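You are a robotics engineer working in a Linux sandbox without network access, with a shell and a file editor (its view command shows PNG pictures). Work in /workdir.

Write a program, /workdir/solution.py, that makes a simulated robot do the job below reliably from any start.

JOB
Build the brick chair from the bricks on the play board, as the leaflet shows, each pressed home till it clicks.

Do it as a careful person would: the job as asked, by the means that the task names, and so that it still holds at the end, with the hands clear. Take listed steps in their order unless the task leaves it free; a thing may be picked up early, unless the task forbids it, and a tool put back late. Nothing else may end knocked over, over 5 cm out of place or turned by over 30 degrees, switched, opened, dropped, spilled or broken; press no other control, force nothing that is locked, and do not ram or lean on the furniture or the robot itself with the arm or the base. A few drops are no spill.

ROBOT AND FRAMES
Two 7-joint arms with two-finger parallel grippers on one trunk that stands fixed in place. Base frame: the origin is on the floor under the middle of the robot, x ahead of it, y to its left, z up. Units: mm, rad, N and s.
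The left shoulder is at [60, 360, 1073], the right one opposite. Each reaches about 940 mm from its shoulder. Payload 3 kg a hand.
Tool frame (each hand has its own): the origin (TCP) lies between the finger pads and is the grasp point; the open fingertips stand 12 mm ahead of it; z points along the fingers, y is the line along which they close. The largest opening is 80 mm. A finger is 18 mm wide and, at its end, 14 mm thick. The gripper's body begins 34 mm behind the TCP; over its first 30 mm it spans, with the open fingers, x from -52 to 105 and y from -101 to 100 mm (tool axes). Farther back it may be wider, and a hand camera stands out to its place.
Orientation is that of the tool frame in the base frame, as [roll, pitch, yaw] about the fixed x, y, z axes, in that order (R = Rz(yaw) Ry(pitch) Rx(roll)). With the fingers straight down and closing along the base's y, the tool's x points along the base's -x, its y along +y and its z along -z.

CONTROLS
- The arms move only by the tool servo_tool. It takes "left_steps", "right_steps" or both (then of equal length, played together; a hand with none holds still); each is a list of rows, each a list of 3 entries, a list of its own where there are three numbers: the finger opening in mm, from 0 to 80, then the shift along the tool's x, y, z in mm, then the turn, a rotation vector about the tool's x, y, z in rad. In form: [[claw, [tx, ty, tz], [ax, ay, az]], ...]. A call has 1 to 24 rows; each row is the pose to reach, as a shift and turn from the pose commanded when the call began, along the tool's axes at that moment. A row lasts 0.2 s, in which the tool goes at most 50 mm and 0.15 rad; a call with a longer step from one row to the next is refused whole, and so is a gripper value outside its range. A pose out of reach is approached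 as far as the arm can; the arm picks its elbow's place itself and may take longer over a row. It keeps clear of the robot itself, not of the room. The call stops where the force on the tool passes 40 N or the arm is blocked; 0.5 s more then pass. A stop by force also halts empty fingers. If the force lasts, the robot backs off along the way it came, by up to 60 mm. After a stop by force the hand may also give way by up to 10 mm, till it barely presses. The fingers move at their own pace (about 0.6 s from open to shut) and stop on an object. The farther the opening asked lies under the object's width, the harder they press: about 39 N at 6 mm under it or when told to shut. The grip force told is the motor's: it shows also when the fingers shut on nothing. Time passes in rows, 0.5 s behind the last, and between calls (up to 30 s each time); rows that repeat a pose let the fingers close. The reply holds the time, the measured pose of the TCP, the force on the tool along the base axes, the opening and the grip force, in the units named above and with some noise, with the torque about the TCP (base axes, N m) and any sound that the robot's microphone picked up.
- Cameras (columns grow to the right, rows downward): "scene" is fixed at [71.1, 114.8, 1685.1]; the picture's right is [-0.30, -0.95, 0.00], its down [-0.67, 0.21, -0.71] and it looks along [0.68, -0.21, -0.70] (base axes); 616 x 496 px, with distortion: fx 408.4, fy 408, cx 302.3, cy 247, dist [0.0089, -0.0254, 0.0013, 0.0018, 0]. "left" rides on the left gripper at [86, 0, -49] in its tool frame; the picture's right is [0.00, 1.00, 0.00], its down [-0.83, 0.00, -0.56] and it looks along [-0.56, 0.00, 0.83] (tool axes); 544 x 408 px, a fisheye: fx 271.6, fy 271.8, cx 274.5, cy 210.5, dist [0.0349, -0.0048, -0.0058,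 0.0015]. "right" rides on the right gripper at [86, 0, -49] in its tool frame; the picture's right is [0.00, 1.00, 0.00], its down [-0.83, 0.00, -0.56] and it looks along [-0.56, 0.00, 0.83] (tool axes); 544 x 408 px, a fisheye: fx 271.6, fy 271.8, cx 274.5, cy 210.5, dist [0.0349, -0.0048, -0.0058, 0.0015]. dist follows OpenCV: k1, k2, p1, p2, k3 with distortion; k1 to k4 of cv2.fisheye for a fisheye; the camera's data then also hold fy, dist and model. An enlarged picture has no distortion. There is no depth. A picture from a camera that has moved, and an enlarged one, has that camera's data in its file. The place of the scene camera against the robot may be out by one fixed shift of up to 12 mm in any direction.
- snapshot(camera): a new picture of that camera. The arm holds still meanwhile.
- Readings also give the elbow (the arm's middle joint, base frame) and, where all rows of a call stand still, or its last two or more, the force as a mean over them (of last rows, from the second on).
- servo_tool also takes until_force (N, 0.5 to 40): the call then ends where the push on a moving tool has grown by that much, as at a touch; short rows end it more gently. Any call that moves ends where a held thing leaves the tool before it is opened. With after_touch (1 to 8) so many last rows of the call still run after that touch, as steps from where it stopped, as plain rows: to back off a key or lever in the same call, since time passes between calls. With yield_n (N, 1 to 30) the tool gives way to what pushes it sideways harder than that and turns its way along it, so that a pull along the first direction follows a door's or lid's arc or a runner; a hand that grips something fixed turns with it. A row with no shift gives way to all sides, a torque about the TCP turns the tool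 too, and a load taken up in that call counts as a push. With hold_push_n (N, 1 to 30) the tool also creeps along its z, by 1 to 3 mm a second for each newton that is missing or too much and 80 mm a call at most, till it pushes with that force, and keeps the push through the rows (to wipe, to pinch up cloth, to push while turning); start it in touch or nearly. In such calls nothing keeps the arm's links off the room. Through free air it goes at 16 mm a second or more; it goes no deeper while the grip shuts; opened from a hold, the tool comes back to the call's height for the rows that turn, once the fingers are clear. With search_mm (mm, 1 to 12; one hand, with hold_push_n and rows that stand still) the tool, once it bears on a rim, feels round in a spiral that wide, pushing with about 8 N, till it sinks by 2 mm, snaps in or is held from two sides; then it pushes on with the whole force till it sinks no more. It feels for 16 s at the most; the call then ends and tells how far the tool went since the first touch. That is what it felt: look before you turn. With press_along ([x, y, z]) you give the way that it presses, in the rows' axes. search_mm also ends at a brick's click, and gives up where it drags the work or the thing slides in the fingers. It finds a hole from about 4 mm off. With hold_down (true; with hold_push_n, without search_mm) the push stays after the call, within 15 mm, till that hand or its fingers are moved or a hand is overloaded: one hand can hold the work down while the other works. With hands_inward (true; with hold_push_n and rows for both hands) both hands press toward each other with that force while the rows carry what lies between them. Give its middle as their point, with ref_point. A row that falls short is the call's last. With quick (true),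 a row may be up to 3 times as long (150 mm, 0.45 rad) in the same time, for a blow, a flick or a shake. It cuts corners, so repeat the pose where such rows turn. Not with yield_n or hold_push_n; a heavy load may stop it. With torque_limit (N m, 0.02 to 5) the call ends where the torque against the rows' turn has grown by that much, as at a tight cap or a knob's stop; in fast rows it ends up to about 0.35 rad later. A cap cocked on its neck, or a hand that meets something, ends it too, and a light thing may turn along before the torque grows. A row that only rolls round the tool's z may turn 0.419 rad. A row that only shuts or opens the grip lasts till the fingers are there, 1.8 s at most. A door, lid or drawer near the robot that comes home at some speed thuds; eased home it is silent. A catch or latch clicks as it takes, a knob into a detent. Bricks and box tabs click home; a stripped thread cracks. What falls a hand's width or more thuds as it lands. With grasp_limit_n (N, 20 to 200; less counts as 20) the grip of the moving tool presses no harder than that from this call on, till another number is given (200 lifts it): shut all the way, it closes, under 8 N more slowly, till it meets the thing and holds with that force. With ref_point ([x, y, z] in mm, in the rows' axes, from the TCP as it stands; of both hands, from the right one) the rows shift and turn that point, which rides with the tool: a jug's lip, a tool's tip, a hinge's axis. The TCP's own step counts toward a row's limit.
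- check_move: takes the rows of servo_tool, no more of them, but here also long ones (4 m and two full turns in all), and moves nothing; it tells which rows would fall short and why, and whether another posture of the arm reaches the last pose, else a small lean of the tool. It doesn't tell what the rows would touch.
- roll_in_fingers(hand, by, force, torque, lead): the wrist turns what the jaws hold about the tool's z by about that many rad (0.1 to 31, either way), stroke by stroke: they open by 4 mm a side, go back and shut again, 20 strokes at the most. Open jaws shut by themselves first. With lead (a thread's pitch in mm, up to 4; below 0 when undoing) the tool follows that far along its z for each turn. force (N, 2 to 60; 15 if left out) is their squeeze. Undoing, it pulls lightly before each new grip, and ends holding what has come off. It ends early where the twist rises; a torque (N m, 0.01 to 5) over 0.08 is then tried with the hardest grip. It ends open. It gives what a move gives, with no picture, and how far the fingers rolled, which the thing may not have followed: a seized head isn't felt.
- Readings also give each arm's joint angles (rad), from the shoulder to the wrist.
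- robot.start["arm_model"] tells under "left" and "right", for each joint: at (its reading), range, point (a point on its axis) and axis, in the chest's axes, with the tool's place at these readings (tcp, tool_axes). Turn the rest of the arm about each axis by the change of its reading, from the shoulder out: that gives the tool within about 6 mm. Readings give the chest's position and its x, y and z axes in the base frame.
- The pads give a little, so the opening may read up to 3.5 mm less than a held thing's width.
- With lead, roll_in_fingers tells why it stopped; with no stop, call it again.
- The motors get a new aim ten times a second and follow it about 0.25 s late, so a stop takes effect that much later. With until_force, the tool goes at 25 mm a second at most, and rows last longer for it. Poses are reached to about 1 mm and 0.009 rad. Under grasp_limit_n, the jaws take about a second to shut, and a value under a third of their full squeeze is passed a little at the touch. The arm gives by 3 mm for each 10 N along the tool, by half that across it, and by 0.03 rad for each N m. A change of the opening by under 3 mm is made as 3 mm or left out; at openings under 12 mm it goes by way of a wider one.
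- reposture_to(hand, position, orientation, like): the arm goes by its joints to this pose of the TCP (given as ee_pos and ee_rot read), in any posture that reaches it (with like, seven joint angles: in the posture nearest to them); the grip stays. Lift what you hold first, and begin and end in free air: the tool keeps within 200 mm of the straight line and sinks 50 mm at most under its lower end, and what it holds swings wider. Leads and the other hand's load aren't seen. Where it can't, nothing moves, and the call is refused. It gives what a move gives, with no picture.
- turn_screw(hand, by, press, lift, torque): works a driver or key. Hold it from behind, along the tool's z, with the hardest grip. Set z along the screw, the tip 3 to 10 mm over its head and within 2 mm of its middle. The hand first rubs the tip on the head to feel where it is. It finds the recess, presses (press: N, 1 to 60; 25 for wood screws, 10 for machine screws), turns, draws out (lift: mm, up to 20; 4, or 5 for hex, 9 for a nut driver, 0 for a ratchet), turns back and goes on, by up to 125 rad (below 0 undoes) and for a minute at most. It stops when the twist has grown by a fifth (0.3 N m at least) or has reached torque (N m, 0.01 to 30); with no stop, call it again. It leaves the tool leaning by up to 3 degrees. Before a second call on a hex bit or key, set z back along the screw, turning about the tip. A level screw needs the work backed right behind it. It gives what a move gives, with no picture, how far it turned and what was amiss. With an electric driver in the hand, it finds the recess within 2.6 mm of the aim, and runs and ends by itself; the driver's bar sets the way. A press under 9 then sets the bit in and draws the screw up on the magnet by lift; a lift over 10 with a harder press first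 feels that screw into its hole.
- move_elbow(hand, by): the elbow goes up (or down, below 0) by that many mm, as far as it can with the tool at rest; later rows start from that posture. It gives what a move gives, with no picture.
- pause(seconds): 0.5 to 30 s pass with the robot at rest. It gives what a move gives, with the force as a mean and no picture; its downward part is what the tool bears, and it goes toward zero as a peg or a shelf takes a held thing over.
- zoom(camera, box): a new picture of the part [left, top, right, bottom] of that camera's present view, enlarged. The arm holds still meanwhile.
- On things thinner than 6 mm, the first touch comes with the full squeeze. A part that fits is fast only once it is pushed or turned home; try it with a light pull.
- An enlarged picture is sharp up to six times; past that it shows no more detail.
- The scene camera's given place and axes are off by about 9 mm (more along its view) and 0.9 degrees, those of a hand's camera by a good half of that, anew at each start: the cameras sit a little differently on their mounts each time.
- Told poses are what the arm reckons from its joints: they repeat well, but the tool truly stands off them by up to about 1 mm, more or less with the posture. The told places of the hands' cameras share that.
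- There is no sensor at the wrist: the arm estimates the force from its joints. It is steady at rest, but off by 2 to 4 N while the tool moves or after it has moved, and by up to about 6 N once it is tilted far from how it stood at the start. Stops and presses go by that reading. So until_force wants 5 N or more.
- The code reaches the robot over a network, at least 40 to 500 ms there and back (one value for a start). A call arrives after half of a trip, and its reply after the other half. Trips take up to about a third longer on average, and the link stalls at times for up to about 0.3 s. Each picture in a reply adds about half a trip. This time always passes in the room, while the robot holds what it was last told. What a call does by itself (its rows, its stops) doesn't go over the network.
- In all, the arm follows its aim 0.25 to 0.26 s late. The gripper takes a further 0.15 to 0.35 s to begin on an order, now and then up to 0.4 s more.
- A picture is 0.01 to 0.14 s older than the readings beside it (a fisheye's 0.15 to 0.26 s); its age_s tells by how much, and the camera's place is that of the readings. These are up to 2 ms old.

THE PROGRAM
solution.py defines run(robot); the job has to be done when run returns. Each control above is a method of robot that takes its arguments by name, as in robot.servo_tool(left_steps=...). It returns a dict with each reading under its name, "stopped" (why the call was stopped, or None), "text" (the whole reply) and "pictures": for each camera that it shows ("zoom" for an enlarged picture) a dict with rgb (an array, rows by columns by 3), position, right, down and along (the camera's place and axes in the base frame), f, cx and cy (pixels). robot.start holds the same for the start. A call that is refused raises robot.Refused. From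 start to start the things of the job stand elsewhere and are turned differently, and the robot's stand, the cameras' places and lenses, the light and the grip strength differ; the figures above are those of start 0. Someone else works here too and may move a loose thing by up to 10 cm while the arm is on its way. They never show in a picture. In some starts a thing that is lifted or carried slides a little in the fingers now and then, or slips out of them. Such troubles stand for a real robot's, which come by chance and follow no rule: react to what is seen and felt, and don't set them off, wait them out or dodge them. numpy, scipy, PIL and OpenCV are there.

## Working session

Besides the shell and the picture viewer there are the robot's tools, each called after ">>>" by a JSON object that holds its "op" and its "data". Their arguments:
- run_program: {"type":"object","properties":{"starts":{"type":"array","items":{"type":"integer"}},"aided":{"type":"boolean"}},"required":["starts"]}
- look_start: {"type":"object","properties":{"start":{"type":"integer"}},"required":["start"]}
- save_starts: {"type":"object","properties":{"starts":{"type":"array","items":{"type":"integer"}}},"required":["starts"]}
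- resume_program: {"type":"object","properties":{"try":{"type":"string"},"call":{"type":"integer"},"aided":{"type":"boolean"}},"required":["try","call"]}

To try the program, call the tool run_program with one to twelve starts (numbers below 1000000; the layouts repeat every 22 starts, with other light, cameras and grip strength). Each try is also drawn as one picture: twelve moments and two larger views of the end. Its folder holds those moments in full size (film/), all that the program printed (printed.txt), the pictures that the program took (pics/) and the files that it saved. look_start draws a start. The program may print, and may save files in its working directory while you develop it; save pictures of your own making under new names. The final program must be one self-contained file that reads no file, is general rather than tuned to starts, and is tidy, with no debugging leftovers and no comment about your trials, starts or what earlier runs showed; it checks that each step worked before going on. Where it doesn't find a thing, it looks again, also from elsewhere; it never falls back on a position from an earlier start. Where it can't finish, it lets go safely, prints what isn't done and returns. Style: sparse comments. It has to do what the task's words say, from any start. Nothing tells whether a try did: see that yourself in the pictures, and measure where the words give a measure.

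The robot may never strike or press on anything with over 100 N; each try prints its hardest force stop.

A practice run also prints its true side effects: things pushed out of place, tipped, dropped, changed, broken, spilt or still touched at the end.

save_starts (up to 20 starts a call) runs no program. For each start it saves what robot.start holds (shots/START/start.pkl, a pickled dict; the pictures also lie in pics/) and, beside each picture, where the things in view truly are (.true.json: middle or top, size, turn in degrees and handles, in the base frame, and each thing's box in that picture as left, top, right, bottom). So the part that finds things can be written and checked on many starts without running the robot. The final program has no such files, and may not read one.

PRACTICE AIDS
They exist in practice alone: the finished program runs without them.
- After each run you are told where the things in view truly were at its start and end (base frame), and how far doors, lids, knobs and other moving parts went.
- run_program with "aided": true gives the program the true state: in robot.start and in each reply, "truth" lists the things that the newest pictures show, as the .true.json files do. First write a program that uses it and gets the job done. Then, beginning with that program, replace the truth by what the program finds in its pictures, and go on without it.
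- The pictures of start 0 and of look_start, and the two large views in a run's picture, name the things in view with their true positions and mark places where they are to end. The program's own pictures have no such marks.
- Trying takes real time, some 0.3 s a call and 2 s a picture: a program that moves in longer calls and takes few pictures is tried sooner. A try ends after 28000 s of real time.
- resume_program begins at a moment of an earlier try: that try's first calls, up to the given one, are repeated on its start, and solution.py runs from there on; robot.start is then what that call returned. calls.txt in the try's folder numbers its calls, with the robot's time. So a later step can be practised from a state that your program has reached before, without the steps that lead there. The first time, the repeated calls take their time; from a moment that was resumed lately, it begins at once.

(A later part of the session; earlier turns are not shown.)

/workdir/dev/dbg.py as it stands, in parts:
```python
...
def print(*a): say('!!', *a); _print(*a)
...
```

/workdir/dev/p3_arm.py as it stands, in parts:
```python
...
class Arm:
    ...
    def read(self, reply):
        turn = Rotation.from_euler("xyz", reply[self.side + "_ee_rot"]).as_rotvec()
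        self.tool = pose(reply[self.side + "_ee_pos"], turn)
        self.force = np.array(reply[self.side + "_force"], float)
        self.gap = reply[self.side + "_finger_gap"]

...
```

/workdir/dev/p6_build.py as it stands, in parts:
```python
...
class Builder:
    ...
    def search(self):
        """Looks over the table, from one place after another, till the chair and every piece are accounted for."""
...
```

>>> {"op": "run_program", "data": {"starts": [0,1,19], "aided": true}}

```text
start 0: the program ran to its end; ended at 904 s after 740 calls; force stops 0; side effects: none; picture: runs/013_start0/film.png
truly, at the start (base frame, mm): green base plate middle [532.0, -51.0, 794.0], turned -27.0 degrees; brown two-by-two brick middle [658.0, -1.0, 801.0], turned -9.0 degrees; brown two-by-two brick middle [772.0, -174.0, 801.0], turned 124.0 degrees; brown two-by-two brick middle [648.0, 223.0, 801.0], turned 158.0 degrees; brown two-by-two brick middle [724.0, 178.0, 801.0], turned 64.0 degrees; yellow two-by-eight brick middle [844.0, -139.0, 801.0], turned 160.0 degrees; yellow two-by-eight brick middle [653.0, 87.0, 801.0], turned 133.0 degrees; red two-by-six building plate middle [556.0, 183.0, 794.0], turned 136.0 degrees; red two-by-six building plate middle [683.0, 136.0, 794.0], turned -42.0 degrees; yellow two-by-two brick middle [723.0, -76.0, 801.0], turned 82.0 degrees; yellow two-by-two brick middle [560.0, 330.0, 792.0], turned 141.0 degrees; orange two-by-six building plate middle [432.0, 65.0, 794.0], turned -45.0 degrees; yellow two-by-two brick middle [627.0, -203.0, 796.0], turned -116.0 degrees; yellow two-by-two brick middle [682.0, -129.0, 801.0], turned 79.0 degrees; orange two-by-six brick middle [448.0, 129.0, 801.0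], turned -31.0 degrees; tennis ball middle [664.0, 378.0, 813.0], turned -45.0 degrees
truly, at the end (base frame, mm): green base plate middle [567.0, 5.0, 794.0], turned -34.0 degrees; brown two-by-two brick middle [567.0, -53.0, 807.0], turned -34.0 degrees; brown two-by-two brick middle [514.0, -17.0, 807.0], turned 146.0 degrees; brown two-by-two brick middle [621.0, 26.0, 807.0], turned 55.0 degrees; brown two-by-two brick middle [568.0, 62.0, 807.0], turned -34.0 degrees; yellow two-by-eight brick middle [541.0, 23.0, 826.0], turned -124.0 degrees; yellow two-by-eight brick middle [594.0, -13.0, 826.0], turned -124.0 degrees; red two-by-six building plate middle [567.0, 5.0, 839.0], turned 146.0 degrees; red two-by-six building plate middle [594.0, 44.0, 839.0], turned -34.0 degrees; yellow two-by-two brick middle [514.0, -17.0, 846.0], turned 56.0 degrees; yellow two-by-two brick middle [567.0, -53.0, 871.0], turned -34.0 degrees; orange two-by-six building plate middle [540.0, -35.0, 858.0], turned -34.0 degrees; yellow two-by-two brick middle [514.0, -17.0, 871.0], turned -124.0 degrees; yellow two-by-two brick middle [567.0, -53.0, 846.0], turned 56.0 degrees; orange two-by-six brick middle [540.0, -35.0, 890.0], turned -34.0 degrees; charging stand middle [459.0, 601.0, 826.0], turned -45.0 degrees
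truly, parts that move: storage box left latch turns from 0 (shut) to 120 (open) degrees: -0 at the start, -0 to -0 on the way, -0 at the end
Trying again: the left hand finds no free way

start 1: the program did not end by itself; ended at 17918 s after 2140 calls; force stops 2, the hardest at 48 N; side effects: none; picture: runs/013_start1/film.png
truly, at the start (base frame, mm): green base plate middle [491.0, 61.0, 794.0], turned -92.0 degrees; brown two-by-two brick middle [599.0, 82.0, 801.0], turned 147.0 degrees; brown two-by-two brick middle [552.0, -34.0, 801.0], turned -134.0 degrees; brown two-by-two brick middle [645.0, -9.0, 801.0], turned -150.0 degrees; brown two-by-two brick middle [671.0, 87.0, 801.0], turned 74.0 degrees; yellow two-by-eight brick middle [547.0, -191.0, 801.0], turned 86.0 degrees; yellow two-by-eight brick middle [529.0, 162.0, 801.0], turned 1.0 degrees; red two-by-six building plate middle [625.0, 241.0, 794.0], turned 89.0 degrees; red two-by-six building plate middle [684.0, 185.0, 794.0], turned 90.0 degrees; yellow two-by-two brick middle [393.0, -121.0, 796.0], turned -84.0 degrees; yellow two-by-two brick middle [410.0, 283.0, 797.0], turned 20.0 degrees; orange two-by-six building plate middle [678.0, 338.0, 785.0], turned 0.0 degrees; yellow two-by-two brick middle [774.0, 155.0, 797.0], turned -103.0 degrees; yellow two-by-two brick middle [629.0, -157.0, 801.0], turned -168.0 degrees; orange two-by-six brick middle [550.0, 300.0, 801.0], turned 75.0 degrees; storage box left latch middle [769.0, -236.0, 926.0], turned to -0.0 degrees (shut 0.0, open 120.0)
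truly, at the end (base frame, mm): green base plate middle [531.0, 225.0, 794.0], turned -90.0 degrees; brown two-by-two brick middle [579.0, 192.0, 807.0], turned 90.0 degrees; brown two-by-two brick middle [483.0, 257.0, 807.0], turned -90.0 degrees; brown two-by-two brick middle [579.0, 256.0, 807.0], turned 180.0 degrees; brown two-by-two brick middle [483.0, 193.0, 807.0], turned 90.0 degrees; yellow two-by-eight brick middle [531.0, 193.0, 826.0], turned 180.0 degrees; yellow two-by-eight brick middle [531.0, 257.0, 826.0], turned 0.0 degrees; red two-by-six building plate middle [531.0, 225.0, 839.0], turned 90.0 degrees; red two-by-six building plate middle [483.0, 225.0, 839.0], turned 90.0 degrees; yellow two-by-two brick middle [393.0, -121.0, 796.0], turned -85.0 degrees; yellow two-by-two brick middle [409.0, 283.0, 797.0], turned 19.0 degrees; orange two-by-six building plate middle [678.0, 338.0, 785.0], turned 0.0 degrees; yellow two-by-two brick middle [776.0, 154.0, 797.0], turned -101.0 degrees; yellow two-by-two brick middle [630.0, -157.0, 801.0], turned -168.0 degrees; orange two-by-six brick middle [549.0, 323.0, 799.0], turned 92.0 degrees; play board middle [587.0, 59.0, 784.0], turned -92.0 degrees
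truly, parts that move: storage box left latch turns from 0 (shut) to 120 (open) degrees: -0 at the start, -0 to -0 on the way, -0 at the end
Trying again: the left hand was stopped on its way: stopped in row 15 (left hand): the force on the tool passed its limit at 40 N (the readings are from after the stop); the commanded pose is now the measured one

start 19: the program ran to its end; ended at 95 s after 75 calls; force stops 0; side effects: none; picture: runs/013_start19/film.png
truly, at the start (base frame, mm): green base plate middle [907.0, -63.0, 794.0], turned 164.0 degrees; brown two-by-two brick middle [623.0, -54.0, 801.0], turned -148.0 degrees; brown two-by-two brick middle [810.0, 96.0, 801.0], turned 17.0 degrees; brown two-by-two brick middle [627.0, 190.0, 792.0], turned -43.0 degrees; brown two-by-two brick middle [815.0, -234.0, 801.0], turned -108.0 degrees; yellow two-by-eight brick middle [867.0, -323.0, 798.0], turned -152.0 degrees; yellow two-by-eight brick middle [749.0, -7.0, 801.0], turned 133.0 degrees; red two-by-six building plate middle [651.0, 89.0, 794.0], turned 136.0 degrees; red two-by-six building plate middle [742.0, 85.0, 794.0], turned 129.0 degrees; yellow two-by-two brick middle [627.0, 32.0, 801.0], turned -53.0 degrees; yellow two-by-two brick middle [682.0, -76.0, 801.0], turned 149.0 degrees; orange two-by-six building plate middle [528.0, -29.0, 794.0], turned -45.0 degrees; yellow two-by-two brick middle [740.0, 161.0, 801.0], turned -142.0 degrees; yellow two-by-two brick middle [735.0, -245.0, 801.0], turned -34.0 degrees; orange two-by-six brick middle [641.0, -166.0, 801.0], turned 144.0 degrees; charging stand middle [566.0, 495.0, 826.0], turned -45.0 degrees
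truly, at the end (base frame, mm): green base plate middle [907.0, -63.0, 794.0], turned 164.0 degrees; brown two-by-two brick middle [623.0, -54.0, 801.0], turned -148.0 degrees; brown two-by-two brick middle [810.0, 96.0, 801.0], turned 17.0 degrees; brown two-by-two brick middle [627.0, 190.0, 792.0], turned -43.0 degrees; brown two-by-two brick middle [815.0, -234.0, 801.0], turned -108.0 degrees; yellow two-by-eight brick middle [867.0, -323.0, 798.0], turned -152.0 degrees; yellow two-by-eight brick middle [749.0, -7.0, 801.0], turned 133.0 degrees; red two-by-six building plate middle [651.0, 89.0, 794.0], turned 136.0 degrees; red two-by-six building plate middle [742.0, 85.0, 794.0], turned 129.0 degrees; yellow two-by-two brick middle [627.0, 32.0, 801.0], turned -53.0 degrees; yellow two-by-two brick middle [682.0, -76.0, 801.0], turned 149.0 degrees; orange two-by-six building plate middle [528.0, -29.0, 794.0], turned -45.0 degrees; yellow two-by-two brick middle [740.0, 161.0, 801.0], turned -142.0 degrees; yellow two-by-two brick middle [735.0, -245.0, 801.0], turned -34.0 degrees; orange two-by-six brick middle [641.0, -166.0, 801.0], turned 144.0 degrees; charging stand middle [566.0, 495.0, 826.0], turned -45.0 degrees
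truly, parts that move: scale tare button slides from 0 (shut) to 2 (open) mm: -0 at the start, -0 to -0 on the way, -0 at the end
Trying again: the green base plate cannot be moved
Trying again: the green base plate cannot be moved
Trying again: the green base plate cannot be moved
Trying again: the green base plate cannot be moved
Trying again: the green base plate cannot be moved
Trying again: the green base plate cannot be moved
Trying again: the green base plate cannot be moved
Trying again: the green base plate cannot be moved
```

```bash
cd /workdir/runs; ls 013_start1; grep -v '^   ' 013_start0/log.txt | cut -c1-190 | head -120
```

```text
calls.txt
film
film.png
log.txt
pics
printed.txt
solution.py
> survey [built None, cpu 0]
> search [built 1, cpu 9]
> slide [built 1, cpu 18] green base plate [533.59 -51.71 788.92] y62.7 t[-0.14 -0.05]  
> pick [built 1, cpu 22] G(brown 2x2 brick [660.35  -1.2  787.9 ] y81.3 t[-0.05 -0.27] right cost 11 open 46 direct True lean [ 0.27 -0.05] spare 106) 
> mount [built 1, cpu 22]
> press_home [built 1, cpu 23] [565.67 -39.   812.73] y-118.9 t[-0.39 -0.22]
PRESS 1 False 22
> press_home [built 1, cpu 23] [565.58 -34.3  812.93] y-119.7 t[-0.29 -0.47]
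PRESS 1 True 8
> finish_part [built 1, cpu 23]
ASTRAY 1 0.4
> pick [built 2, cpu 25] G(brown 2x2 brick [ 775.85 -175.59  786.96] y34.1 t[-0.58  0.31] right cost 10 open 46 direct True lean [-0.31 -0.58] spare 67) 
> mount [built 2, cpu 25]
> press_home [built 2, cpu 25] [511.89  -1.86 813.36] y-119.6 t[-0.01 -0.04]
PRESS 2 True 8
> finish_part [built 2, cpu 25]
ASTRAY 2 0.5
> clear_away [built 3, cpu 27] yellow 2x8 brick [654.93  86.67 789.52] y133.6 t[-0.08 -0.75]
> pick [built 3, cpu 27] G(yellow 2x8 brick [654.93  86.67 789.52] y133.6 t[-0.08 -0.75] left cost 16 open 38 direct False lean [ 0.75 -0.08] spare 148)  
> lay_down [built 3, cpu 28]
> pick [built 3, cpu 29] G(brown 2x2 brick [650.69 222.3  788.64] y68.5 t[-0.47  0.19] left cost 6 open 46 direct True lean [-0.19 -0.47] spare 88) 
> mount [built 3, cpu 30]
> press_home [built 3, cpu 30] [616.66  47.48 813.39] y150.2 t[-0.26 -0.31]
PRESS 3 True 14
> finish_part [built 3, cpu 31]
ASTRAY 3 1.4
> pick [built 4, cpu 31] G(brown 2x2 brick [725.82 178.75 788.87] y63.9 t[-0.46 -0.96] left cost 14 open 46 direct True lean [ 8.68 -4.24] spare 96) 
> mount [built 4, cpu 32]
!! Trying again: the left hand finds no free way
> mount [built 4, cpu 34]
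> press_home [built 4, cpu 34] [560.88  80.87 813.98] y150.4 t[ 7.82 -4.47]
PRESS 4 True 8
> finish_part [built 4, cpu 34]
ASTRAY 4 0.9
> clear_away [built 5, cpu 36] red 2x6 plate [684.63 135.72 789.09] y137.8 t[-0.3  -0.56]
> pick [built 5, cpu 36] G(red 2x6 plate [684.63 135.72 789.09] y137.8 t[-0.3  -0.56] left cost 1 open 46 direct False lean [ 0.56 -0.3 ] spare 140)  
> lay_down [built 5, cpu 36]
> pick [built 5, cpu 38] G(yellow 2x8 brick [700.51  25.49 788.72] y30.2 t[ 0.05 -0.39] right cost 12 open 46 direct True lean [0.39 0.05] spare 58) 
> mount [built 5, cpu 39]
> press_home [built 5, cpu 39] [593.01   9.22 832.46] y-119.8 t[-0.04 -0.06]
PRESS 5 True 11
> finish_part [built 5, cpu 39]
ASTRAY 5 0.4
> pick [built 6, cpu 40] G(yellow 2x8 brick [ 847.54 -139.14  787.86] y160.1 t[-0.35 -0.2 ] right cost 18 open 46 direct True lean [-2.73 -8.43] spare 12) 
> mount [built 6, cpu 41]
> press_home [built 6, cpu 42] [536.59  39.52 833.67] y-120.0 t[4.52 7.33]
PRESS 6 True 15
> finish_part [built 6, cpu 42]
ASTRAY 6 0.3
> pick [built 7, cpu 43] G(red 2x6 plate [558.22 182.37 787.76] y135.8 t[-2.27 -1.52] left cost 20 open 46 direct True lean [-4.49 -8.42] spare 304) 
> mount [built 7, cpu 44]
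> press_home [built 7, cpu 45] [565.08  23.04 847.02] y150.0 t[ 7.53 -3.94]
PRESS 7 True 10
> finish_part [built 7, cpu 45]
ASTRAY 7 0.8
> pick [built 8, cpu 46] G(red 2x6 plate [699.13 132.8  788.8 ] y-30.1 t[-0.32 -0.3 ] left cost 31 open 46 direct True lean [ 8.91 14.56] spare 62) 
> mount [built 8, cpu 47]
> press_home [built 8, cpu 48] [591.19  65.25 848.74] y149.8 t[-14.08   8.99]
PRESS 8 True 11
> finish_part [built 8, cpu 48]
ASTRAY 8 0.1
> pick [built 9, cpu 50] G(yellow 2x2 brick [ 684.25 -129.66  788.03] y79.5 t[-0.08  0.03] right cost 11 open 46 direct True lean [-0.03 -0.08] spare 139) 
> mount [built 9, cpu 50]
> press_home [built 9, cpu 51] [567.78 -32.82 851.93] y-119.7 t[ 0.25 -0.14]
PRESS 9 True 14
> finish_part [built 9, cpu 51]
ASTRAY 9 0.4
> pick [built 10, cpu 53] G(yellow 2x2 brick [726.16 -76.57 787.13] y82.5 t[-0.24 -0.15] right cost 1 open 46 direct True lean [ 0.15 -0.24] spare 81) 
> mount [built 10, cpu 54]
> press_home [built 10, cpu 55] [511.88  -1.96 851.57] y-119.6 t[ 0.1  -0.54]
PRESS 10 True 6
> finish_part [built 10, cpu 55]
ASTRAY 10 0.6
> pick [built 11, cpu 56] G(orange 2x6 plate [433.97  63.67 787.86] y134.8 t[-0.5   0.05] left cost 14 open 46 direct True lean [-0.05 -0.5 ] spare 326) 
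> mount [built 11, cpu 57]
> press_home [built 11, cpu 58] [540.98 -19.42 868.14] y150.4 t[-0.34  0.25]
PRESS 11 True 11
> finish_part [built 11, cpu 58]
ASTRAY 11 0.5
> pick [built 12, cpu 59] G(yellow 2x2 brick [561.43 329.47 781.53] y51.1 t[-0.41 -0.62] left cost 9 open 46 direct True lean [ 0.62 -0.41] spare 182) 
> mount [built 12, cpu 60]
> press_home [built 12, cpu 61] [567.72 -35.59 880.25] y60.4 t[-0.31 -0.65]
PRESS 12 False 22
> press_home [built 12, cpu 63] [566.16 -41.2  880.26] y59.7 t[-0.05 -0.37]
PRESS 12 False 19
> press_home [built 12, cpu 64] [563.55 -47.19 880.19] y56.6 t[ 0.16 -0.2 ]
PRESS 12 False 23
> press_home [built 12, cpu 65] [562.99 -50.83 880.38] y54.9 t[ 0.1  -0.17]
PRESS 12 True 14
> finish_part [built 12, cpu 65]
ASTRAY 12 0.3
> pick [built 13, cpu 67] G(yellow 2x2 brick [ 630.73 -201.51  783.41] y64.2 t[ -8.03 -16.41] right cost 18 open 46 direct True lean [16.71 -8.18] spare 249) 
> mount [built 13, cpu 67]
> press_home [built 13, cpu 68] [513.98 -15.96 879.25] y-124.5 t[ 0.12 -0.17]
PRESS 13 True 13
> finish_part [built 13, cpu 68]
ASTRAY 13 0.5
> pick [built 14, cpu 69] G(orange 2x6 brick [449.17 128.51 789.27] y149.1 t[ 0.17 -0.42] left cost 13 open 46 direct True lean [0.42 0.17] spare 348) 
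> mount [built 14, cpu 70]
> press_home [built 14, cpu 71] [542.43 -35.82 900.55] y145.7 t[-1.11  0.83]
PRESS 14 True 11
> finish_part [built 14, cpu 71]
ASTRAY 14 0.6
END built 15 cpu 72
```

```bash
cd /workdir/runs && cat 013_start1/printed.txt | head; grep -v '^   ' 013_start1/log.txt | cut -c1-170 | grep -v 'press_home\|finish_part\|ASTRAY' | head -90; tail -3 013_start1/calls.txt | cut -c1-200
```

```text
Trying again: the left hand was stopped on its way: stopped in row 15 (left hand): the force on the tool passed its limit at 40 N (the readings are from after the stop); the commanded pose is now the measured one
> survey [built None, cpu 0]
> search [built 1, cpu 9]
> pick [built 1, cpu 20] G(brown 2x2 brick [647.32  -8.97 788.06] y30.2 t[-0.   -0.11] left cost 9 open 46 direct True lean [ 0.11 -0.  ] spare 110) 
> mount [built 1, cpu 21]
PRESS 1 True 8
> pick [built 2, cpu 22] G(brown 2x2 brick [600.24  82.57 788.25] y57.0 t[ 0.25 -0.22] left cost 2 open 46 direct True lean [0.22 0.25] spare 195) 
> mount [built 2, cpu 23]
PRESS 2 True 5
> pick [built 3, cpu 24] G(brown 2x2 brick [553.13 -34.63 788.41] y46.2 t[ 0.39 -0.47] right cost 12 open 46 direct True lean [0.47 0.39] spare 212) 
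> mount [built 3, cpu 25]
PRESS 3 True 9
> pick [built 4, cpu 27] G(brown 2x2 brick [672.91  87.87 787.89] y74.5 t[-0.47 -0.15] right cost 0 open 46 direct True lean [ 0.15 -0.47] spare 47) 
> mount [built 4, cpu 27]
PRESS 4 True 8
> pick [built 5, cpu 28] G(yellow 2x8 brick [530.17 163.04 788.13] y1.1 t[-0.35 -0.4 ] left cost 15 open 46 direct True lean [ 0.4  -0.35] spare 290) 
> mount [built 5, cpu 29]
PRESS 5 True 10
> pick [built 6, cpu 30] G(yellow 2x8 brick [ 548.39 -190.17  788.39] y86.5 t[-0.21 -7.91] left cost 6 open 46 direct True lean [ 7.93 -0.22] spare 46) 
> mount [built 6, cpu 31]
PRESS 6 True 11
> pick [built 7, cpu 32] G(red 2x6 plate [625.91 242.42 787.86] y89.4 t[-0.1  -0.55] left cost 2 open 46 direct True lean [ 0.55 -0.1 ] spare 225) 
> mount [built 7, cpu 33]
PRESS 7 True 20
> pick [built 8, cpu 35] G(red 2x6 plate [684.89 185.32 788.74] y89.7 t[-0.17 -0.31] left cost 5 open 46 direct True lean [ 0.31 -0.17] spare 155) 
> mount [built 8, cpu 36]
PRESS 8 False 16
> lay_down [built 8, cpu 47]
!! Trying again: the left hand was stopped on its way: stopped in row 15 (left hand): the force on the tool passed its limit at 40 N (the readings are from after the stop
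> lay_down [built 8, cpu 48]
> search [built 8, cpu 51]
> find_chair [built 8, cpu 54] 
2138 17883.6 s zoom
2139 17900.7 s zoom
2140 17918.1 s zoom
```

```bash
cd /workdir/runs && awk '/> mount \[built 8/{f=1} f' 013_start1/log.txt | cut -c1-230 | head -95; tail -5 013_start1/log.txt | cut -c1-200
```

```text
> mount [built 8, cpu 36]
    #315 l servo t361.2 [455.4  57.9 874.9] F[ 0.4 -2.   1.7] g30.8 rows 16 err [ 0.   -0.82 -0.15] 4 tw -0.20 j7 -0.50    
   fit #317 measure_held red 2x6 plate+0 w4 s=0.71 [456.9   57.49 862.55] y-93.2 t[ 0.25 -0.41] d[-0.03  0.14  0.11]
   fit #319 locate green base plate+7 w10 s=0.60 [503.39  55.48 789.58] y176.6 t[ 0.18 -0.17] d[0.11 0.13 0.04]
> press_home [built 8, cpu 37] [455.6   58.73 847.03] y86.2 t[-0.21  0.06]
    #320 l servo t366.1 [456.   57.9 853.6] F[-1.  -0.8  1.7] g30.8 rows 5 err [ 0.4  -0.83  0.07] 3 REL [ 0.4  -0.8   6.57] {'until_force': 10}   
    #321 l servo t367.0 [455.2  58.6 853.7] F[-0.4 -0.6  2.5] g30.8 rows 2 err [-0.06 -0.81  0.23] 4 REL [-0.4  -0.1   6.67]    
    #322 l servo t368.0 [456.   59.1 853.3] F[-0.7  0.6  1.9] g30.8 rows 2 err [ 0.4  -0.39 -0.03] 5 REL [0.4  0.4  6.27]    
    #323 l servo t368.9 [455.2  58.4 853.6] F[-1.  0.  2.] g30.8 rows 2 err [-0.06 -0.76  0.07] 6 REL [-0.4  -0.3   6.57]    
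    #324 l servo t369.9 [455.3  57.9 850.7] F[-2.2  0.7  8.6] g30.8 rows 2 err [ 0.04 -1.26  1.74] 6 REL [-0.32 -0.8   3.67]    
    #325 l servo t370.9 [455.3  57.8 850.7] F[-3.4  2.5 14.6] g30.8 rows 2 err [ 0.04 -1.36  3.74] 6 REL [-0.3  -0.9   3.67]    
    #326 l servo t371.8 [455.4  57.7 850.7] F[-4.4  3.1 20. ] g30.8 rows 2 err [ 0.14 -1.46  5.74] 6 REL [-0.22 -1.    3.67]    
    #327 l servo t372.8 [455.5  57.6 850.6] F[-5.6  1.6 22.1] g30.8 rows 2 err [ 0.24 -1.56  7.64] 6 REL [-0.12 -1.1   3.57]    
    #328 l servo t373.7 [455.5  57.5 850.5] F[-7.4  2.5 28.4] g30.8 rows 2 err [ 0.24 -1.66  9.54] 6 REL [-0.1  -1.21  3.47]    
    #329 l servo t374.7 [455.6  57.5 850.4] F[-8.1  4.3 33.9] g30.8 rows 2 err [ 0.34 -1.66 11.44] 6 REL [-0.   -1.21  3.37]    
    #330 l servo t391.5 [454.9  56.  846.7] F[-1.   1.  11.4] g30.8 rows 2 err [-0.7 -1.5 -3.7] 59 REL [-0.   -2.84 -0.31] {'hold_push_n': 26, 'search_mm': 3}    the left tool went since the first touch: [-0.8, -1.7, -3.5]
    #331 l servo t392.4 [455.6  55.2 846.7] F[-1.4  1.2 14.7] g30.8 rows 2 err [ 0.7 -0.8  2. ] 10 REL [ 0.61 -3.64 -0.31]    
    #332 l servo t393.4 [455.6  55.2 846.7] F[-0.9  2.1 20. ] g30.8 rows 2 err [ 0.7 -0.8  4. ] 11 REL [ 0.62 -3.63 -0.31]    
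    #333 l servo t394.5 [455.6  55.1 846.7] F[-2.7  1.5 25.4] g30.8 rows 2 err [ 0.7 -0.9  6. ] 11 REL [ 0.62 -3.73 -0.31]    
    #334 l servo t395.4 [455.6  55.  846.6] F[-4.1  3.  31.5] g30.8 rows 2 err [ 0.7 -1.   7.9] 11 REL [ 0.62 -3.83 -0.41]    
    #335 l servo t396.4 [455.6  54.9 846.5] F[-5.2  4.  36.8] g30.8 rows 2 err [ 0.7 -1.1  9.8] 8 REL [ 0.66 -3.93 -0.51]    
PRESS 8 False 16
    #336 l servo t399.7 [454.5  53.9 858.1] F[-0.8 -1.3  0.4] g30.8 rows 14 err [-1.1  -1.   -2.93] 10 tw -0.22 j7 -0.45    
    #338 l servo t400.8 [455.4  58.9 861.6] F[-2.9 -0.6  0.6] g30.8 rows 2 err [-0.2   0.17  0.57] 8    
   fit #340 measure_held red 2x6 plate+0 w4 s=0.72 [456.8   58.51 849.83] y-93.4 t[ 0.63 -0.29] d[0.04 0.11 0.42]
   fit #342 locate green base plate+7 w10 s=0.22 [502.39  54.7  798.55] y176.9 t[2.37 1.49] d[-1.   -0.78  8.97]
   fit #342 locate green base plate+7 w24 s=0.60 [502.42  56.48 802.56] y176.7 t[ 2.74 -0.55] d[-0.96  1.   12.98]
    #344 l servo t406.0 [457.9  59.4 875.7] F[-0.5 -2.4  1.1] g30.8 rows 2 err [ 0.87  0.2  -0.  ] 4    
   fit #346 measure_held red 2x6 plate+0 w4 s=0.71 [458.55  58.85 863.95] y-93.4 t[ 3.21 -0.57] d[-0.04  0.09  0.04]
   fit #348 locate green base plate+7 w10 s=0.23 [501.79  55.08 810.71] y176.9 t[5.09 1.23] d[-0.64 -1.4   8.15]
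   fit #348 locate green base plate+7 w24 s=0.62 [502.23  56.9  814.84] y176.7 t[ 5.05 -0.76] d[-0.19  0.41 12.28]
    #350 l servo t411.2 [458.8  59.5 890.2] F[-0.8 -0.6  1.1] g30.8 rows 2 err [-0.45  0.17  0.46] 5    
   fit #352 measure_held red 2x6 plate+0 w4 s=0.71 [459.23  59.2  877.99] y-93.4 t[ 5.19 -1.07] d[ 0.   -0.05 -0.02]
   fit #354 locate green base plate+7 w10 s=0.63 [501.27  57.73 827.39] y176.7 t[ 6.99 -1.31] d[-0.96  0.84 12.56]
    #356 l servo t415.4 [460.5  59.2 903.9] F[-1.7 -1.9 -0.1] g30.8 rows 2 err [ 0.12 -0.42  0.13] 9    
   fit #358 measure_held red 2x6 plate+0 w4 s=0.73 [460.49  59.33 891.81] y-93.5 t[ 7.25 -1.03] d[-0.01 -0.03 -0.01]
   fit #360 locate green base plate+7 w10 s=0.26 [502.36  55.71 832.2 ] y177.3 t[ 6.85 -2.06] d[ 1.09 -2.03  4.81]
   fit #360 locate green base plate+7 w24 s=0.64 [500.56  57.84 839.81] y176.6 t[ 9.09 -1.24] d[-0.71  0.1  12.42]
    #362 l servo t420.5 [462.5  60.2 917.6] F[-0.7 -2.4  1.1] g30.8 rows 2 err [ 0.48  0.31 -0.06] 9    
   fit #364 measure_held red 2x6 plate+0 w4 s=0.71 [461.85  59.88 905.95] y-93.1 t[ 8.84 -1.33] d[0.01 0.06 0.04]
   fit #366 locate green base plate+7 w10 s=0.25 [502.5   57.19 845.48] y178.0 t[ 8.1  -2.51] d[ 1.94 -0.65  5.67]
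   fit #366 locate green base plate+7 w24 s=0.65 [500.36  59.04 852.82] y177.1 t[10.75 -1.51] d[-0.2   1.2  13.01]
    #368 l servo t425.4 [463.2  59.9 931.4] F[ 0.  -2.2  0. ] g30.8 rows 2 err [-0.48 -0.42 -0.34] 10    
   fit #370 measure_held red 2x6 plate+0 w4 s=0.72 [462.5   59.77 919.68] y-93.2 t[10.96 -2.04] d[ 0.   -0.03 -0.02]
   fit #372 locate green base plate+7 w10 s=0.64 [498.95  59.68 865.13] y177.2 t[12.92 -2.22] d[-1.4   0.64 12.31]
    #374 l servo t429.6 [465.2  60.4 945.9] F[-1.  -1.5  0.6] g30.8 rows 2 err [0.37 0.22 0.44] 8    
   fit #376 measure_held red 2x6 plate+0 w4 s=0.72 [464.08  60.26 934.19] y-93.2 t[12.7  -2.01] d[0.05 0.04 0.02]
   fit #378 locate green base plate+7 w10 s=0.65 [498.62  59.99 878.46] y177.2 t[14.76 -2.19] d[-0.33  0.31 13.33]
> lay_down [built 8, cpu 47]
    #380 l servo t437.8 [463.8 197.1 845.9] F[-0.9 -1.3  2.5] g30.8 rows 15 err [ 0.95 -0.46 10.52] 3 tw -0.40 j7 -0.66  click stopped in row 15 (left hand): the force on the tool passed its limit at 40 N (the readings are from af
!! Trying again: the left hand was stopped on its way: stopped in row 15 (left hand): the force on the tool passed its limit at 40 N (the readings are from after the stop); the commanded pose is now the measured one
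> lay_down [built 8, cpu 48]
    #382 l servo t440.5 [479.5 222.6 845.7] F[-7.3 -7.4 32.9] g30.8 rows 3 err [ 0.78 -4.5  10.32] 5    
   fit #384 measure_held red 2x6 plate+0 w4 s=0.74 [481.28 222.06 834.45] y-90.2 t[-0.09  0.05] d[-0.02 -0.09  0.29]
    #385 l servo t442.6 [480.1 223.1 845.7] F[-0.3 -1.6  2.2] g30.8 rows 4 err [ 1.35 -4.1  30.61] 5   stopped in row 2 (left hand): the force on the tool passed its limit at 48 N (the readings are from after the stop); the comman
    #386 l servo t443.6 [480.1 223.  845.7] F[-1.  -2.   1.8] g30.8 rows 17 err [ 1.35 -4.2  47.11] 5 tw -0.48 j7 -0.73 {'until_force': 6}  stopped in row 2 (left hand): the force on the tool changed by as much as was asked; the c
    #387 l servo t444.8 [480.  223.  845.8] F[-1.3 -2.1  1.2] g40.7 rows 1 err [-0.1  0.   0.1] 0    
    #388 l servo t446.3 [480.1 223.6 895.4] F[-0.7  0.   1.2] g40.7 rows 5 err [ 0.1  0.6 -0.4] 0    
   fit #390 locate red 2x6 plate+0 w10 s=0.22 [481.46 208.27 792.85] y-90.2 t[-0.68 -2.38] d[  2.43 -18.43   4.49]
   fit #390 locate red 2x6 plate+0 w24 s=0.21 [481.12 207.98 791.52] y-90.3 t[ 2.   -2.91] d[  2.09 -18.72   3.16]
> search [built 8, cpu 51]
    #391 l servo t450.1 [479.7 223.5 988.8] F[-1.4 -1.   1.2] g40.7 rows 8 err [-0.4  -0.    0.12] 0 tw -0.48 j7 -0.82    
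    #393 l servo t453.2 [ 431.4  241.5 1007. ] F[ 1.6 -2.1  2. ] g79.8 rows 11 err [ 0.02 -0.35  0.18] 4 tw 0.69 j7 0.27    
   fit #395 identify red 2x6 plate+0 w22 s=0.24 [512.43 225.59 791.75] y90.2 t[-14.91  -0.58] d[5.35 6.85 1.2 ]
   fit #396 identify red 2x6 plate+0 w22 s=0.20 [536.12 206.36 779.88] y87.7 t[3.19 2.96] d[-25.54 -12.36 -10.48]
    #398 l servo t457.1 [ 542.8  -45.2 1068.3] F[-1.4 -0.3  3.5] g79.8 rows 9 err [0.58 1.11 0.02] 3 tw 1.17 j7 0.22    
   fit #401 locate green base plate+7 w10 s=0.09 [495.3  134.17 884.58] y177.4 t[16.93 -4.12] d[-3.32 74.18  6.12]
   fit #401 locate green base plate+7 w24 s=0.05 [524.24  77.41 892.61] y164.5 t[14.44 -3.15] d[25.62 17.42 14.15]
> find_chair [built 8, cpu 54] 
   fit #402 find_chair green base plate+7 w55 s=0.37 [530.81 224.83 789.93] y179.9 t[ 0.43 -0.31] d[ 0.13 42.23  1.57]
   fit #403 identify orange 2x6 brick+0 w15 s=0.60 [678.33 339.93 767.  ] y-0.3 t[-0.13 -0.46] d[ 11.39  10.8  -14.37]
   fit #403 identify orange 2x6 plate+0 w15 s=0.66 [678.87 340.8  778.95] y-0.5 t[-0.31 -0.49] d[11.93 11.67 -2.42]
   fit #404 identify orange 2x6 brick+0 w15 s=0.59 [678.28 339.82 767.08] y-0.3 t[-0.12 -0.45] d[ 11.29  10.71 -14.28]
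   fit #404 identify orange 2x6 plate+0 w15 s=0.66 [678.81 340.67 779.05] y-0.4 t[-0.28 -0.48] d[11.81 11.56 -2.31]
   fit #405 identify orange 2x6 brick+0 w15 s=0.59 [678.28 339.81 767.07] y-0.3 t[-0.13 -0.45] d[ 11.3   10.71 -14.29]
   fit #405 identify orange 2x6 plate+0 w15 s=0.66 [678.77 340.6  779.1 ] y-0.4 t[-0.29 -0.47] d[11.79 11.49 -2.26]
   fit #406 identify orange 2x6 brick+0 w15 s=0.61 [678.45 340.13 766.82] y-0.3 t[-0.18 -0.49] d[ 11.45  11.02 -14.54]
   fit #406 identify orange 2x6 plate+0 w15 s=0.67 [678.86 340.8  778.95] y-0.5 t[-0.32 -0.5 ] d[11.86 11.68 -2.41]
   fit #407 identify orange 2x6 brick+0 w15 s=0.60 [678.28 339.86 767.06] y-0.3 t[-0.12 -0.47] d[ 11.29  10.74 -14.3 ]
   fit #407 identify orange 2x6 plate+0 w15 s=0.66 [678.83 340.73 779.  ] y-0.4 t[-0.3 -0.5] d[11.84 11.61 -2.36]
   fit #408 identify orange 2x6 brick+0 w15 s=0.60 [678.2  339.73 767.16] y-0.3 t[-0.11 -0.42] d[ 11.23  10.61 -14.21]
   fit #408 identify orange 2x6 plate+0 w15 s=0.67 [678.84 340.75 778.98] y-0.5 t[-0.33 -0.47] d[11.86 11.63 -2.38]
   fit #409 identify orange 2x6 brick+0 w15 s=0.60 [678.38 339.97 766.95] y-0.3 t[-0.16 -0.45] d[ 11.37  10.86 -14.41]
   fit #409 identify orange 2x6 plate+0 w15 s=0.67 [678.84 340.73 779.  ] y-0.5 t[-0.31 -0.49] d[11.83 11.62 -2.36]
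   fit #410 identify orange 2x6 brick+0 w15 s=0.60 [678.28 339.83 767.06] y-0.3 t[-0.12 -0.41] d[ 11.29  10.72 -14.3 ]
   fit #410 identify orange 2x6 plate+0 w15 s=0.67 [678.83 340.71 779.01] y-0.5 t[-0.3  -0.45] d[11.84 11.6  -2.35]
   fit #411 identify orange 2x6 brick+0 w15 s=0.59 [678.48 340.17 766.76] y-0.3 t[-0.18 -0.48] d[ 11.48  11.05 -14.6 ]
   fit #411 identify orange 2x6 plate+0 w15 s=0.66 [678.86 340.78 778.94] y-0.5 t[-0.32 -0.48] d[11.85 11.66 -2.42]
   fit #412 identify orange 2x6 brick+0 w15 s=0.60 [678.19 339.7  767.19] y179.7 t[-0.11 -0.42] d[ 11.05  10.62 -14.17]
   fit #412 identify orange 2x6 plate+0 w15 s=0.67 [678.81 340.68 779.04] y179.5 t[-0.3  -0.47] d[11.67 11.6  -2.32]
   fit #413 identify orange 2x6 brick+0 w15 s=0.60 [678.24 339.76 767.14] y-0.3 t[-0.12 -0.42] d[ 11.29  10.64 -14.23]
   fit #413 identify orange 2x6 plate+0 w15 s=0.67 [678.74 340.56 779.15] y-0.4 t[-0.28 -0.44] d[11.79 11.45 -2.21]
   fit #414 identify orange 2x6 brick+0 w15 s=0.60 [678.08 339.55 767.34] y-0.2 t[-0.06 -0.42] d[ 11.06  10.43 -14.02]
   fit #414 identify orange 2x6 plate+0 w15 s=0.66 [678.76 340.63 779.1 ] y-0.4 t[-0.28 -0.47] d[11.74 11.51 -2.26]
   fit #415 identify orange 2x6 brick+0 w15 s=0.60 [678.35 339.9  766.99] y-0.3 t[-0.17 -0.45] d[ 11.38  10.78 -14.37]
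   fit #2138 identify orange 2x6 plate+0 w15 s=0.66 [678.72 340.56 779.16] y-0.4 t[-0.25 -0.46] d[11.74 11.44 -2.2 ]
   fit #2139 identify orange 2x6 brick+0 w15 s=0.59 [678.37 340.01 766.92] y-0.3 t[-0.16 -0.47] d[ 11.36  10.89 -14.44]
   fit #2139 identify orange 2x6 plate+0 w15 s=0.67 [678.79 340.68 779.04] y-0.5 t[-0.3  -0.48] d[11.78 11.57 -2.32]
   fit #2140 identify orange 2x6 brick+0 w15 s=0.59 [678.43 340.06 766.86] y-0.3 t[-0.18 -0.48] d[ 11.39  10.94 -14.5 ]
   fit #2140 identify orange 2x6 plate+0 w15 s=0.66 [678.84 340.73 778.98] y-0.5 t[-0.32 -0.49] d[11.81 11.62 -2.38]
```

View /workdir/runs/013_start1/film.png

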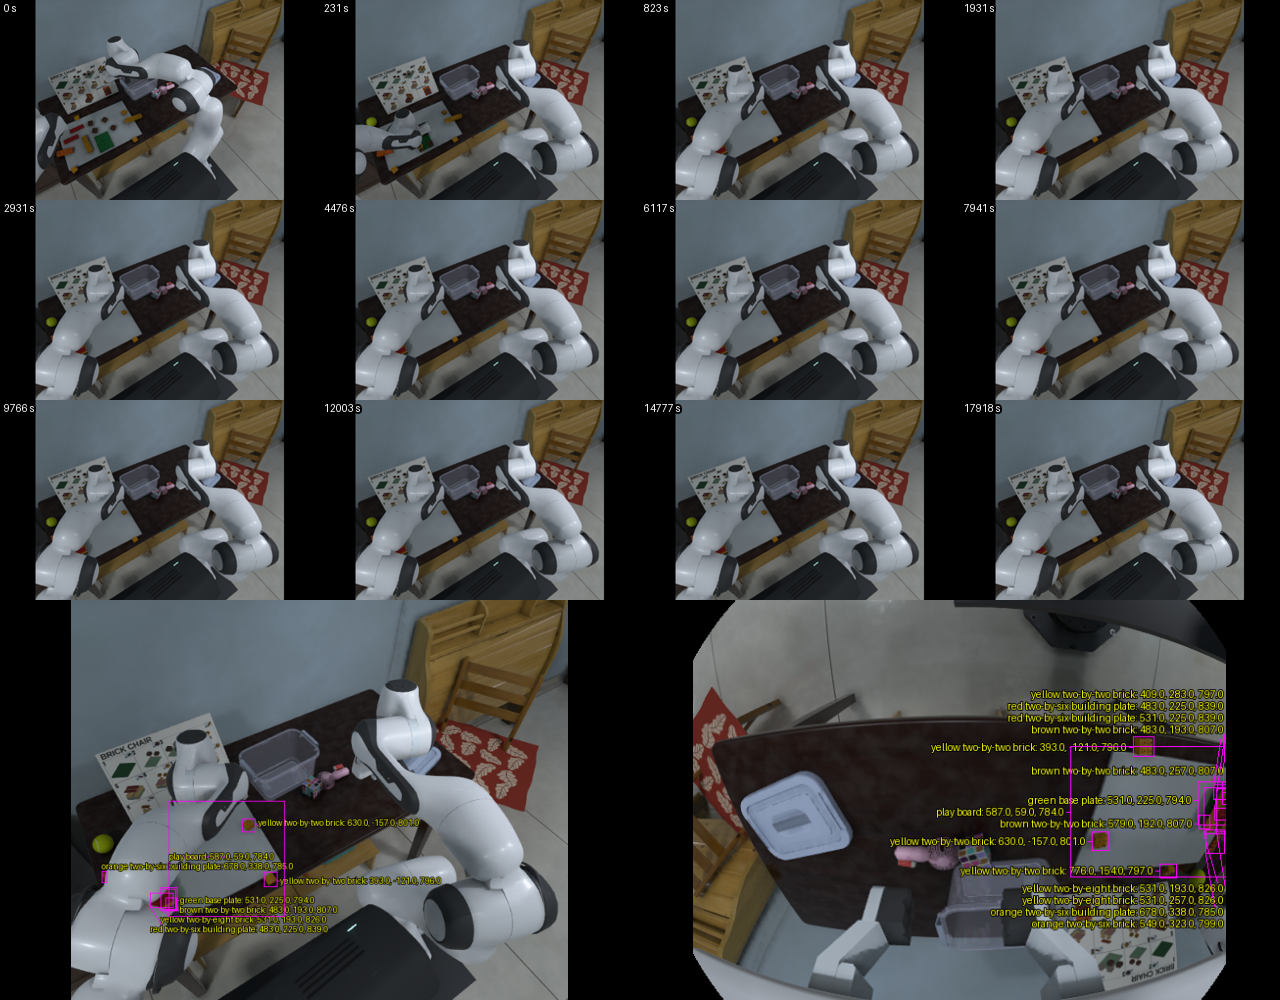

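```bash
cd /workdir/dev && cat > ps.py <<'E'
import re,sys,glob,numpy as np
for f in sys.argv[1:]:
    L=open(f+'/log.txt').read().split('\n');cur=None
    for l in L:
        if l.startswith('> press_home'): cur=[];prev=None
        elif l.startswith('PRESS') and cur is not None:
            print(f.split('start')[1],*l.split()[1:3],side,' '.join(cur));cur=None
        elif cur is not None and 'REL' in l:
            r=np.array(re.search(r'REL \[([^\]]*)\]',l)[1].split(),float);F=np.array(re.search(r' F\[([^\]]*)\]',l)[1].split(),float);side=l.split()[1]
            rot=re.search(r'err \[[^\]]*\] (\d+)',l)[1]
            if r[2]>5.3: F0=F;prev=r;continue
            if prev is not None: cur.append(f'\n      ({prev[0]:.1f},{prev[1]:.1f})>({r[0]:.1f},{r[1]:.1f})');prev=None
            cur.append((f'S[{r[0]:.1f},{r[1]:.1f} r{rot}]' if 'search' in l else '')+f'{r[2]:.1f}/{F[2]-F0[2]:.0f}'+('*' if 'click' in l else ''))
E
python3 ps.py ../runs/013_start0 ../runs/013_start1 | tr -d '\n' | sed 's/ *\([01] [0-9]* \(True\|False\)\)/\n\1/g; s/       / /g'
```

```text
0 1 False r (-0.5,-0.4)>(0.7,-0.4) 4.3/6 (0.3,0.5)>(0.6,0.8) 4.5/4 (-0.7,-0.9)>(0.1,0.3) 4.4/4 S[-2.2,1.9 r5]4.2/9 4.2/12 4.4/16 4.4/20 4.4/24 4.4/28 4.2/32
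0 1 True r (0.2,0.1)>(0.1,-0.0) 3.1/4 3.0/8 2.7/11 -0.1/11*
0 2 True r (-0.2,0.1)>(-0.1,0.4) 2.8/3 2.6/7 1.3/10 -0.1/10*
0 3 True l (-0.1,-0.3)>(0.1,-0.1) 4.7/3 (-0.2,0.1)>(0.4,-0.1) 4.6/5 (0.1,0.2)>(0.8,-0.2) 4.6/5 S[0.9,0.6 r8]0.4/3*
0 4 True l (0.2,-0.4)>(0.5,-0.5) 3.5/2 3.4/6 2.2/8 0.7/11*
0 5 True r (-0.2,0.0)>(-0.3,0.2) 3.6/3 3.5/6 3.3/10 3.1/14 3.0/17 2.8/19 0.3/20 0.2/21*
0 6 True r (0.7,-0.6)>(0.6,-0.2) 4.3/7 (-0.8,-0.1)>(0.7,-0.0) 3.6/3 3.5/7 3.3/11 3.2/13 3.1/16 0.5/20*
0 7 True l (0.0,-0.1)>(0.1,-0.1) 3.7/3 3.6/8 3.6/11 3.4/15 3.1/18 0.5/18*
0 8 True l (0.4,0.1)>(-0.2,-0.4) 3.2/3 3.1/8 2.9/12 2.6/16 2.5/20 0.8/20 -0.3/21*
0 9 True r (-0.5,0.9)>(-0.3,0.9) 4.0/5 (0.1,0.2)>(0.6,0.5) 3.0/3 2.9/7 2.6/10 0.4/8 -0.3/11*
0 10 True r (-0.2,-0.0)>(-0.0,0.2) 3.1/4 3.0/7 2.6/11 0.1/10*
0 11 True l (-0.4,-0.8)>(-0.3,-0.8) 3.2/2 3.2/7 3.1/9 3.0/12 2.8/16 2.6/19 -0.1/18*
0 12 False l (0.2,0.4)>(0.2,0.4) 4.6/4 (0.1,0.4)>(-0.1,0.3) 4.2/5 (-0.2,-0.2)>(0.0,-0.5) 4.3/7 S[-2.1,1.1 r13]4.3/8 4.3/10 4.3/16 4.2/18 4.2/22 4.2/26 4.2/30
0 12 False l (-0.2,-0.1)>(-0.1,-0.4) 4.1/4 (1.1,0.6)>(1.2,0.5) 4.1/5 (0.1,-0.6)>(0.4,-0.7) 4.3/3 S[-2.1,0.2 r6]4.1/8 4.1/12 4.0/15 4.1/19 4.1/23 4.1/27 4.0/30
0 12 False l (0.2,0.4)>(0.6,0.3) 4.0/5 (0.2,0.1)>(0.3,-0.4) 4.1/4 (0.6,0.8)>(1.0,0.7) 4.4/5 S[-0.9,3.4 r26]4.0/7 4.0/10 4.0/14 4.0/17 4.0/21 3.9/25 4.1/29 4.1/33
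0 12 True l (-0.5,0.2)>(-0.5,0.1) 4.1/4 (-0.0,-0.6)>(0.1,-0.8) 4.0/5 (0.9,-0.2)>(1.3,-0.5) 4.0/4 S[1.9,-4.2 r3]0.0/-0*
0 13 True r (-0.2,0.3)>(-0.4,0.3) 4.2/6 (0.9,0.8)>(-0.4,0.5) 3.0/2 3.0/7 0.8/7 0.1/8*
0 14 True l (-0.8,-0.1)>(-0.6,-0.2) 3.6/4 3.5/8 3.2/12 3.1/14 3.0/18 2.8/22 0.1/22*
1 1 True l (-0.6,-0.1)>(-0.0,-0.3) 2.8/3 2.5/5 2.2/10 -0.4/9*
1 2 True l (0.0,-0.2)>(0.1,-0.5) 3.1/3 2.9/6 2.2/11 0.2/8*
1 3 True r (-0.0,-0.4)>(0.5,0.5) 3.2/2 3.0/7 2.7/9 0.9/9 -0.1/12*
1 4 True r (-0.1,0.4)>(0.2,0.4) 3.2/4 2.9/9 1.4/9 0.4/11*
1 5 True l (0.1,-0.3)>(0.3,-0.5) 3.3/5 3.1/9 2.9/13 2.8/16 2.7/21 -0.2/19*
1 6 True l (-0.5,0.4)>(0.1,0.2) 3.3/5 3.1/8 2.9/14 2.8/18 0.2/16 0.1/20 -0.1/26*
1 7 True l (0.3,0.4)>(0.1,0.0) 3.9/5 (0.3,0.1)>(0.4,-0.1) 3.5/6 3.5/10 3.5/15 3.5/21 3.5/26 3.5/28 3.4/34 S[0.6,-3.2 r20]2.5/10 2.5/14 2.1/20 -0.5/19*
1 8 False l (-0.4,-0.3)>(-0.3,-0.8) 3.7/7 3.7/13 3.7/18 3.6/20 3.5/26 3.4/32 S[-0.0,-2.8 r59]-0.3/9 -0.3/13 -0.3/18 -0.3/23 -0.4/30 -0.5/35
```

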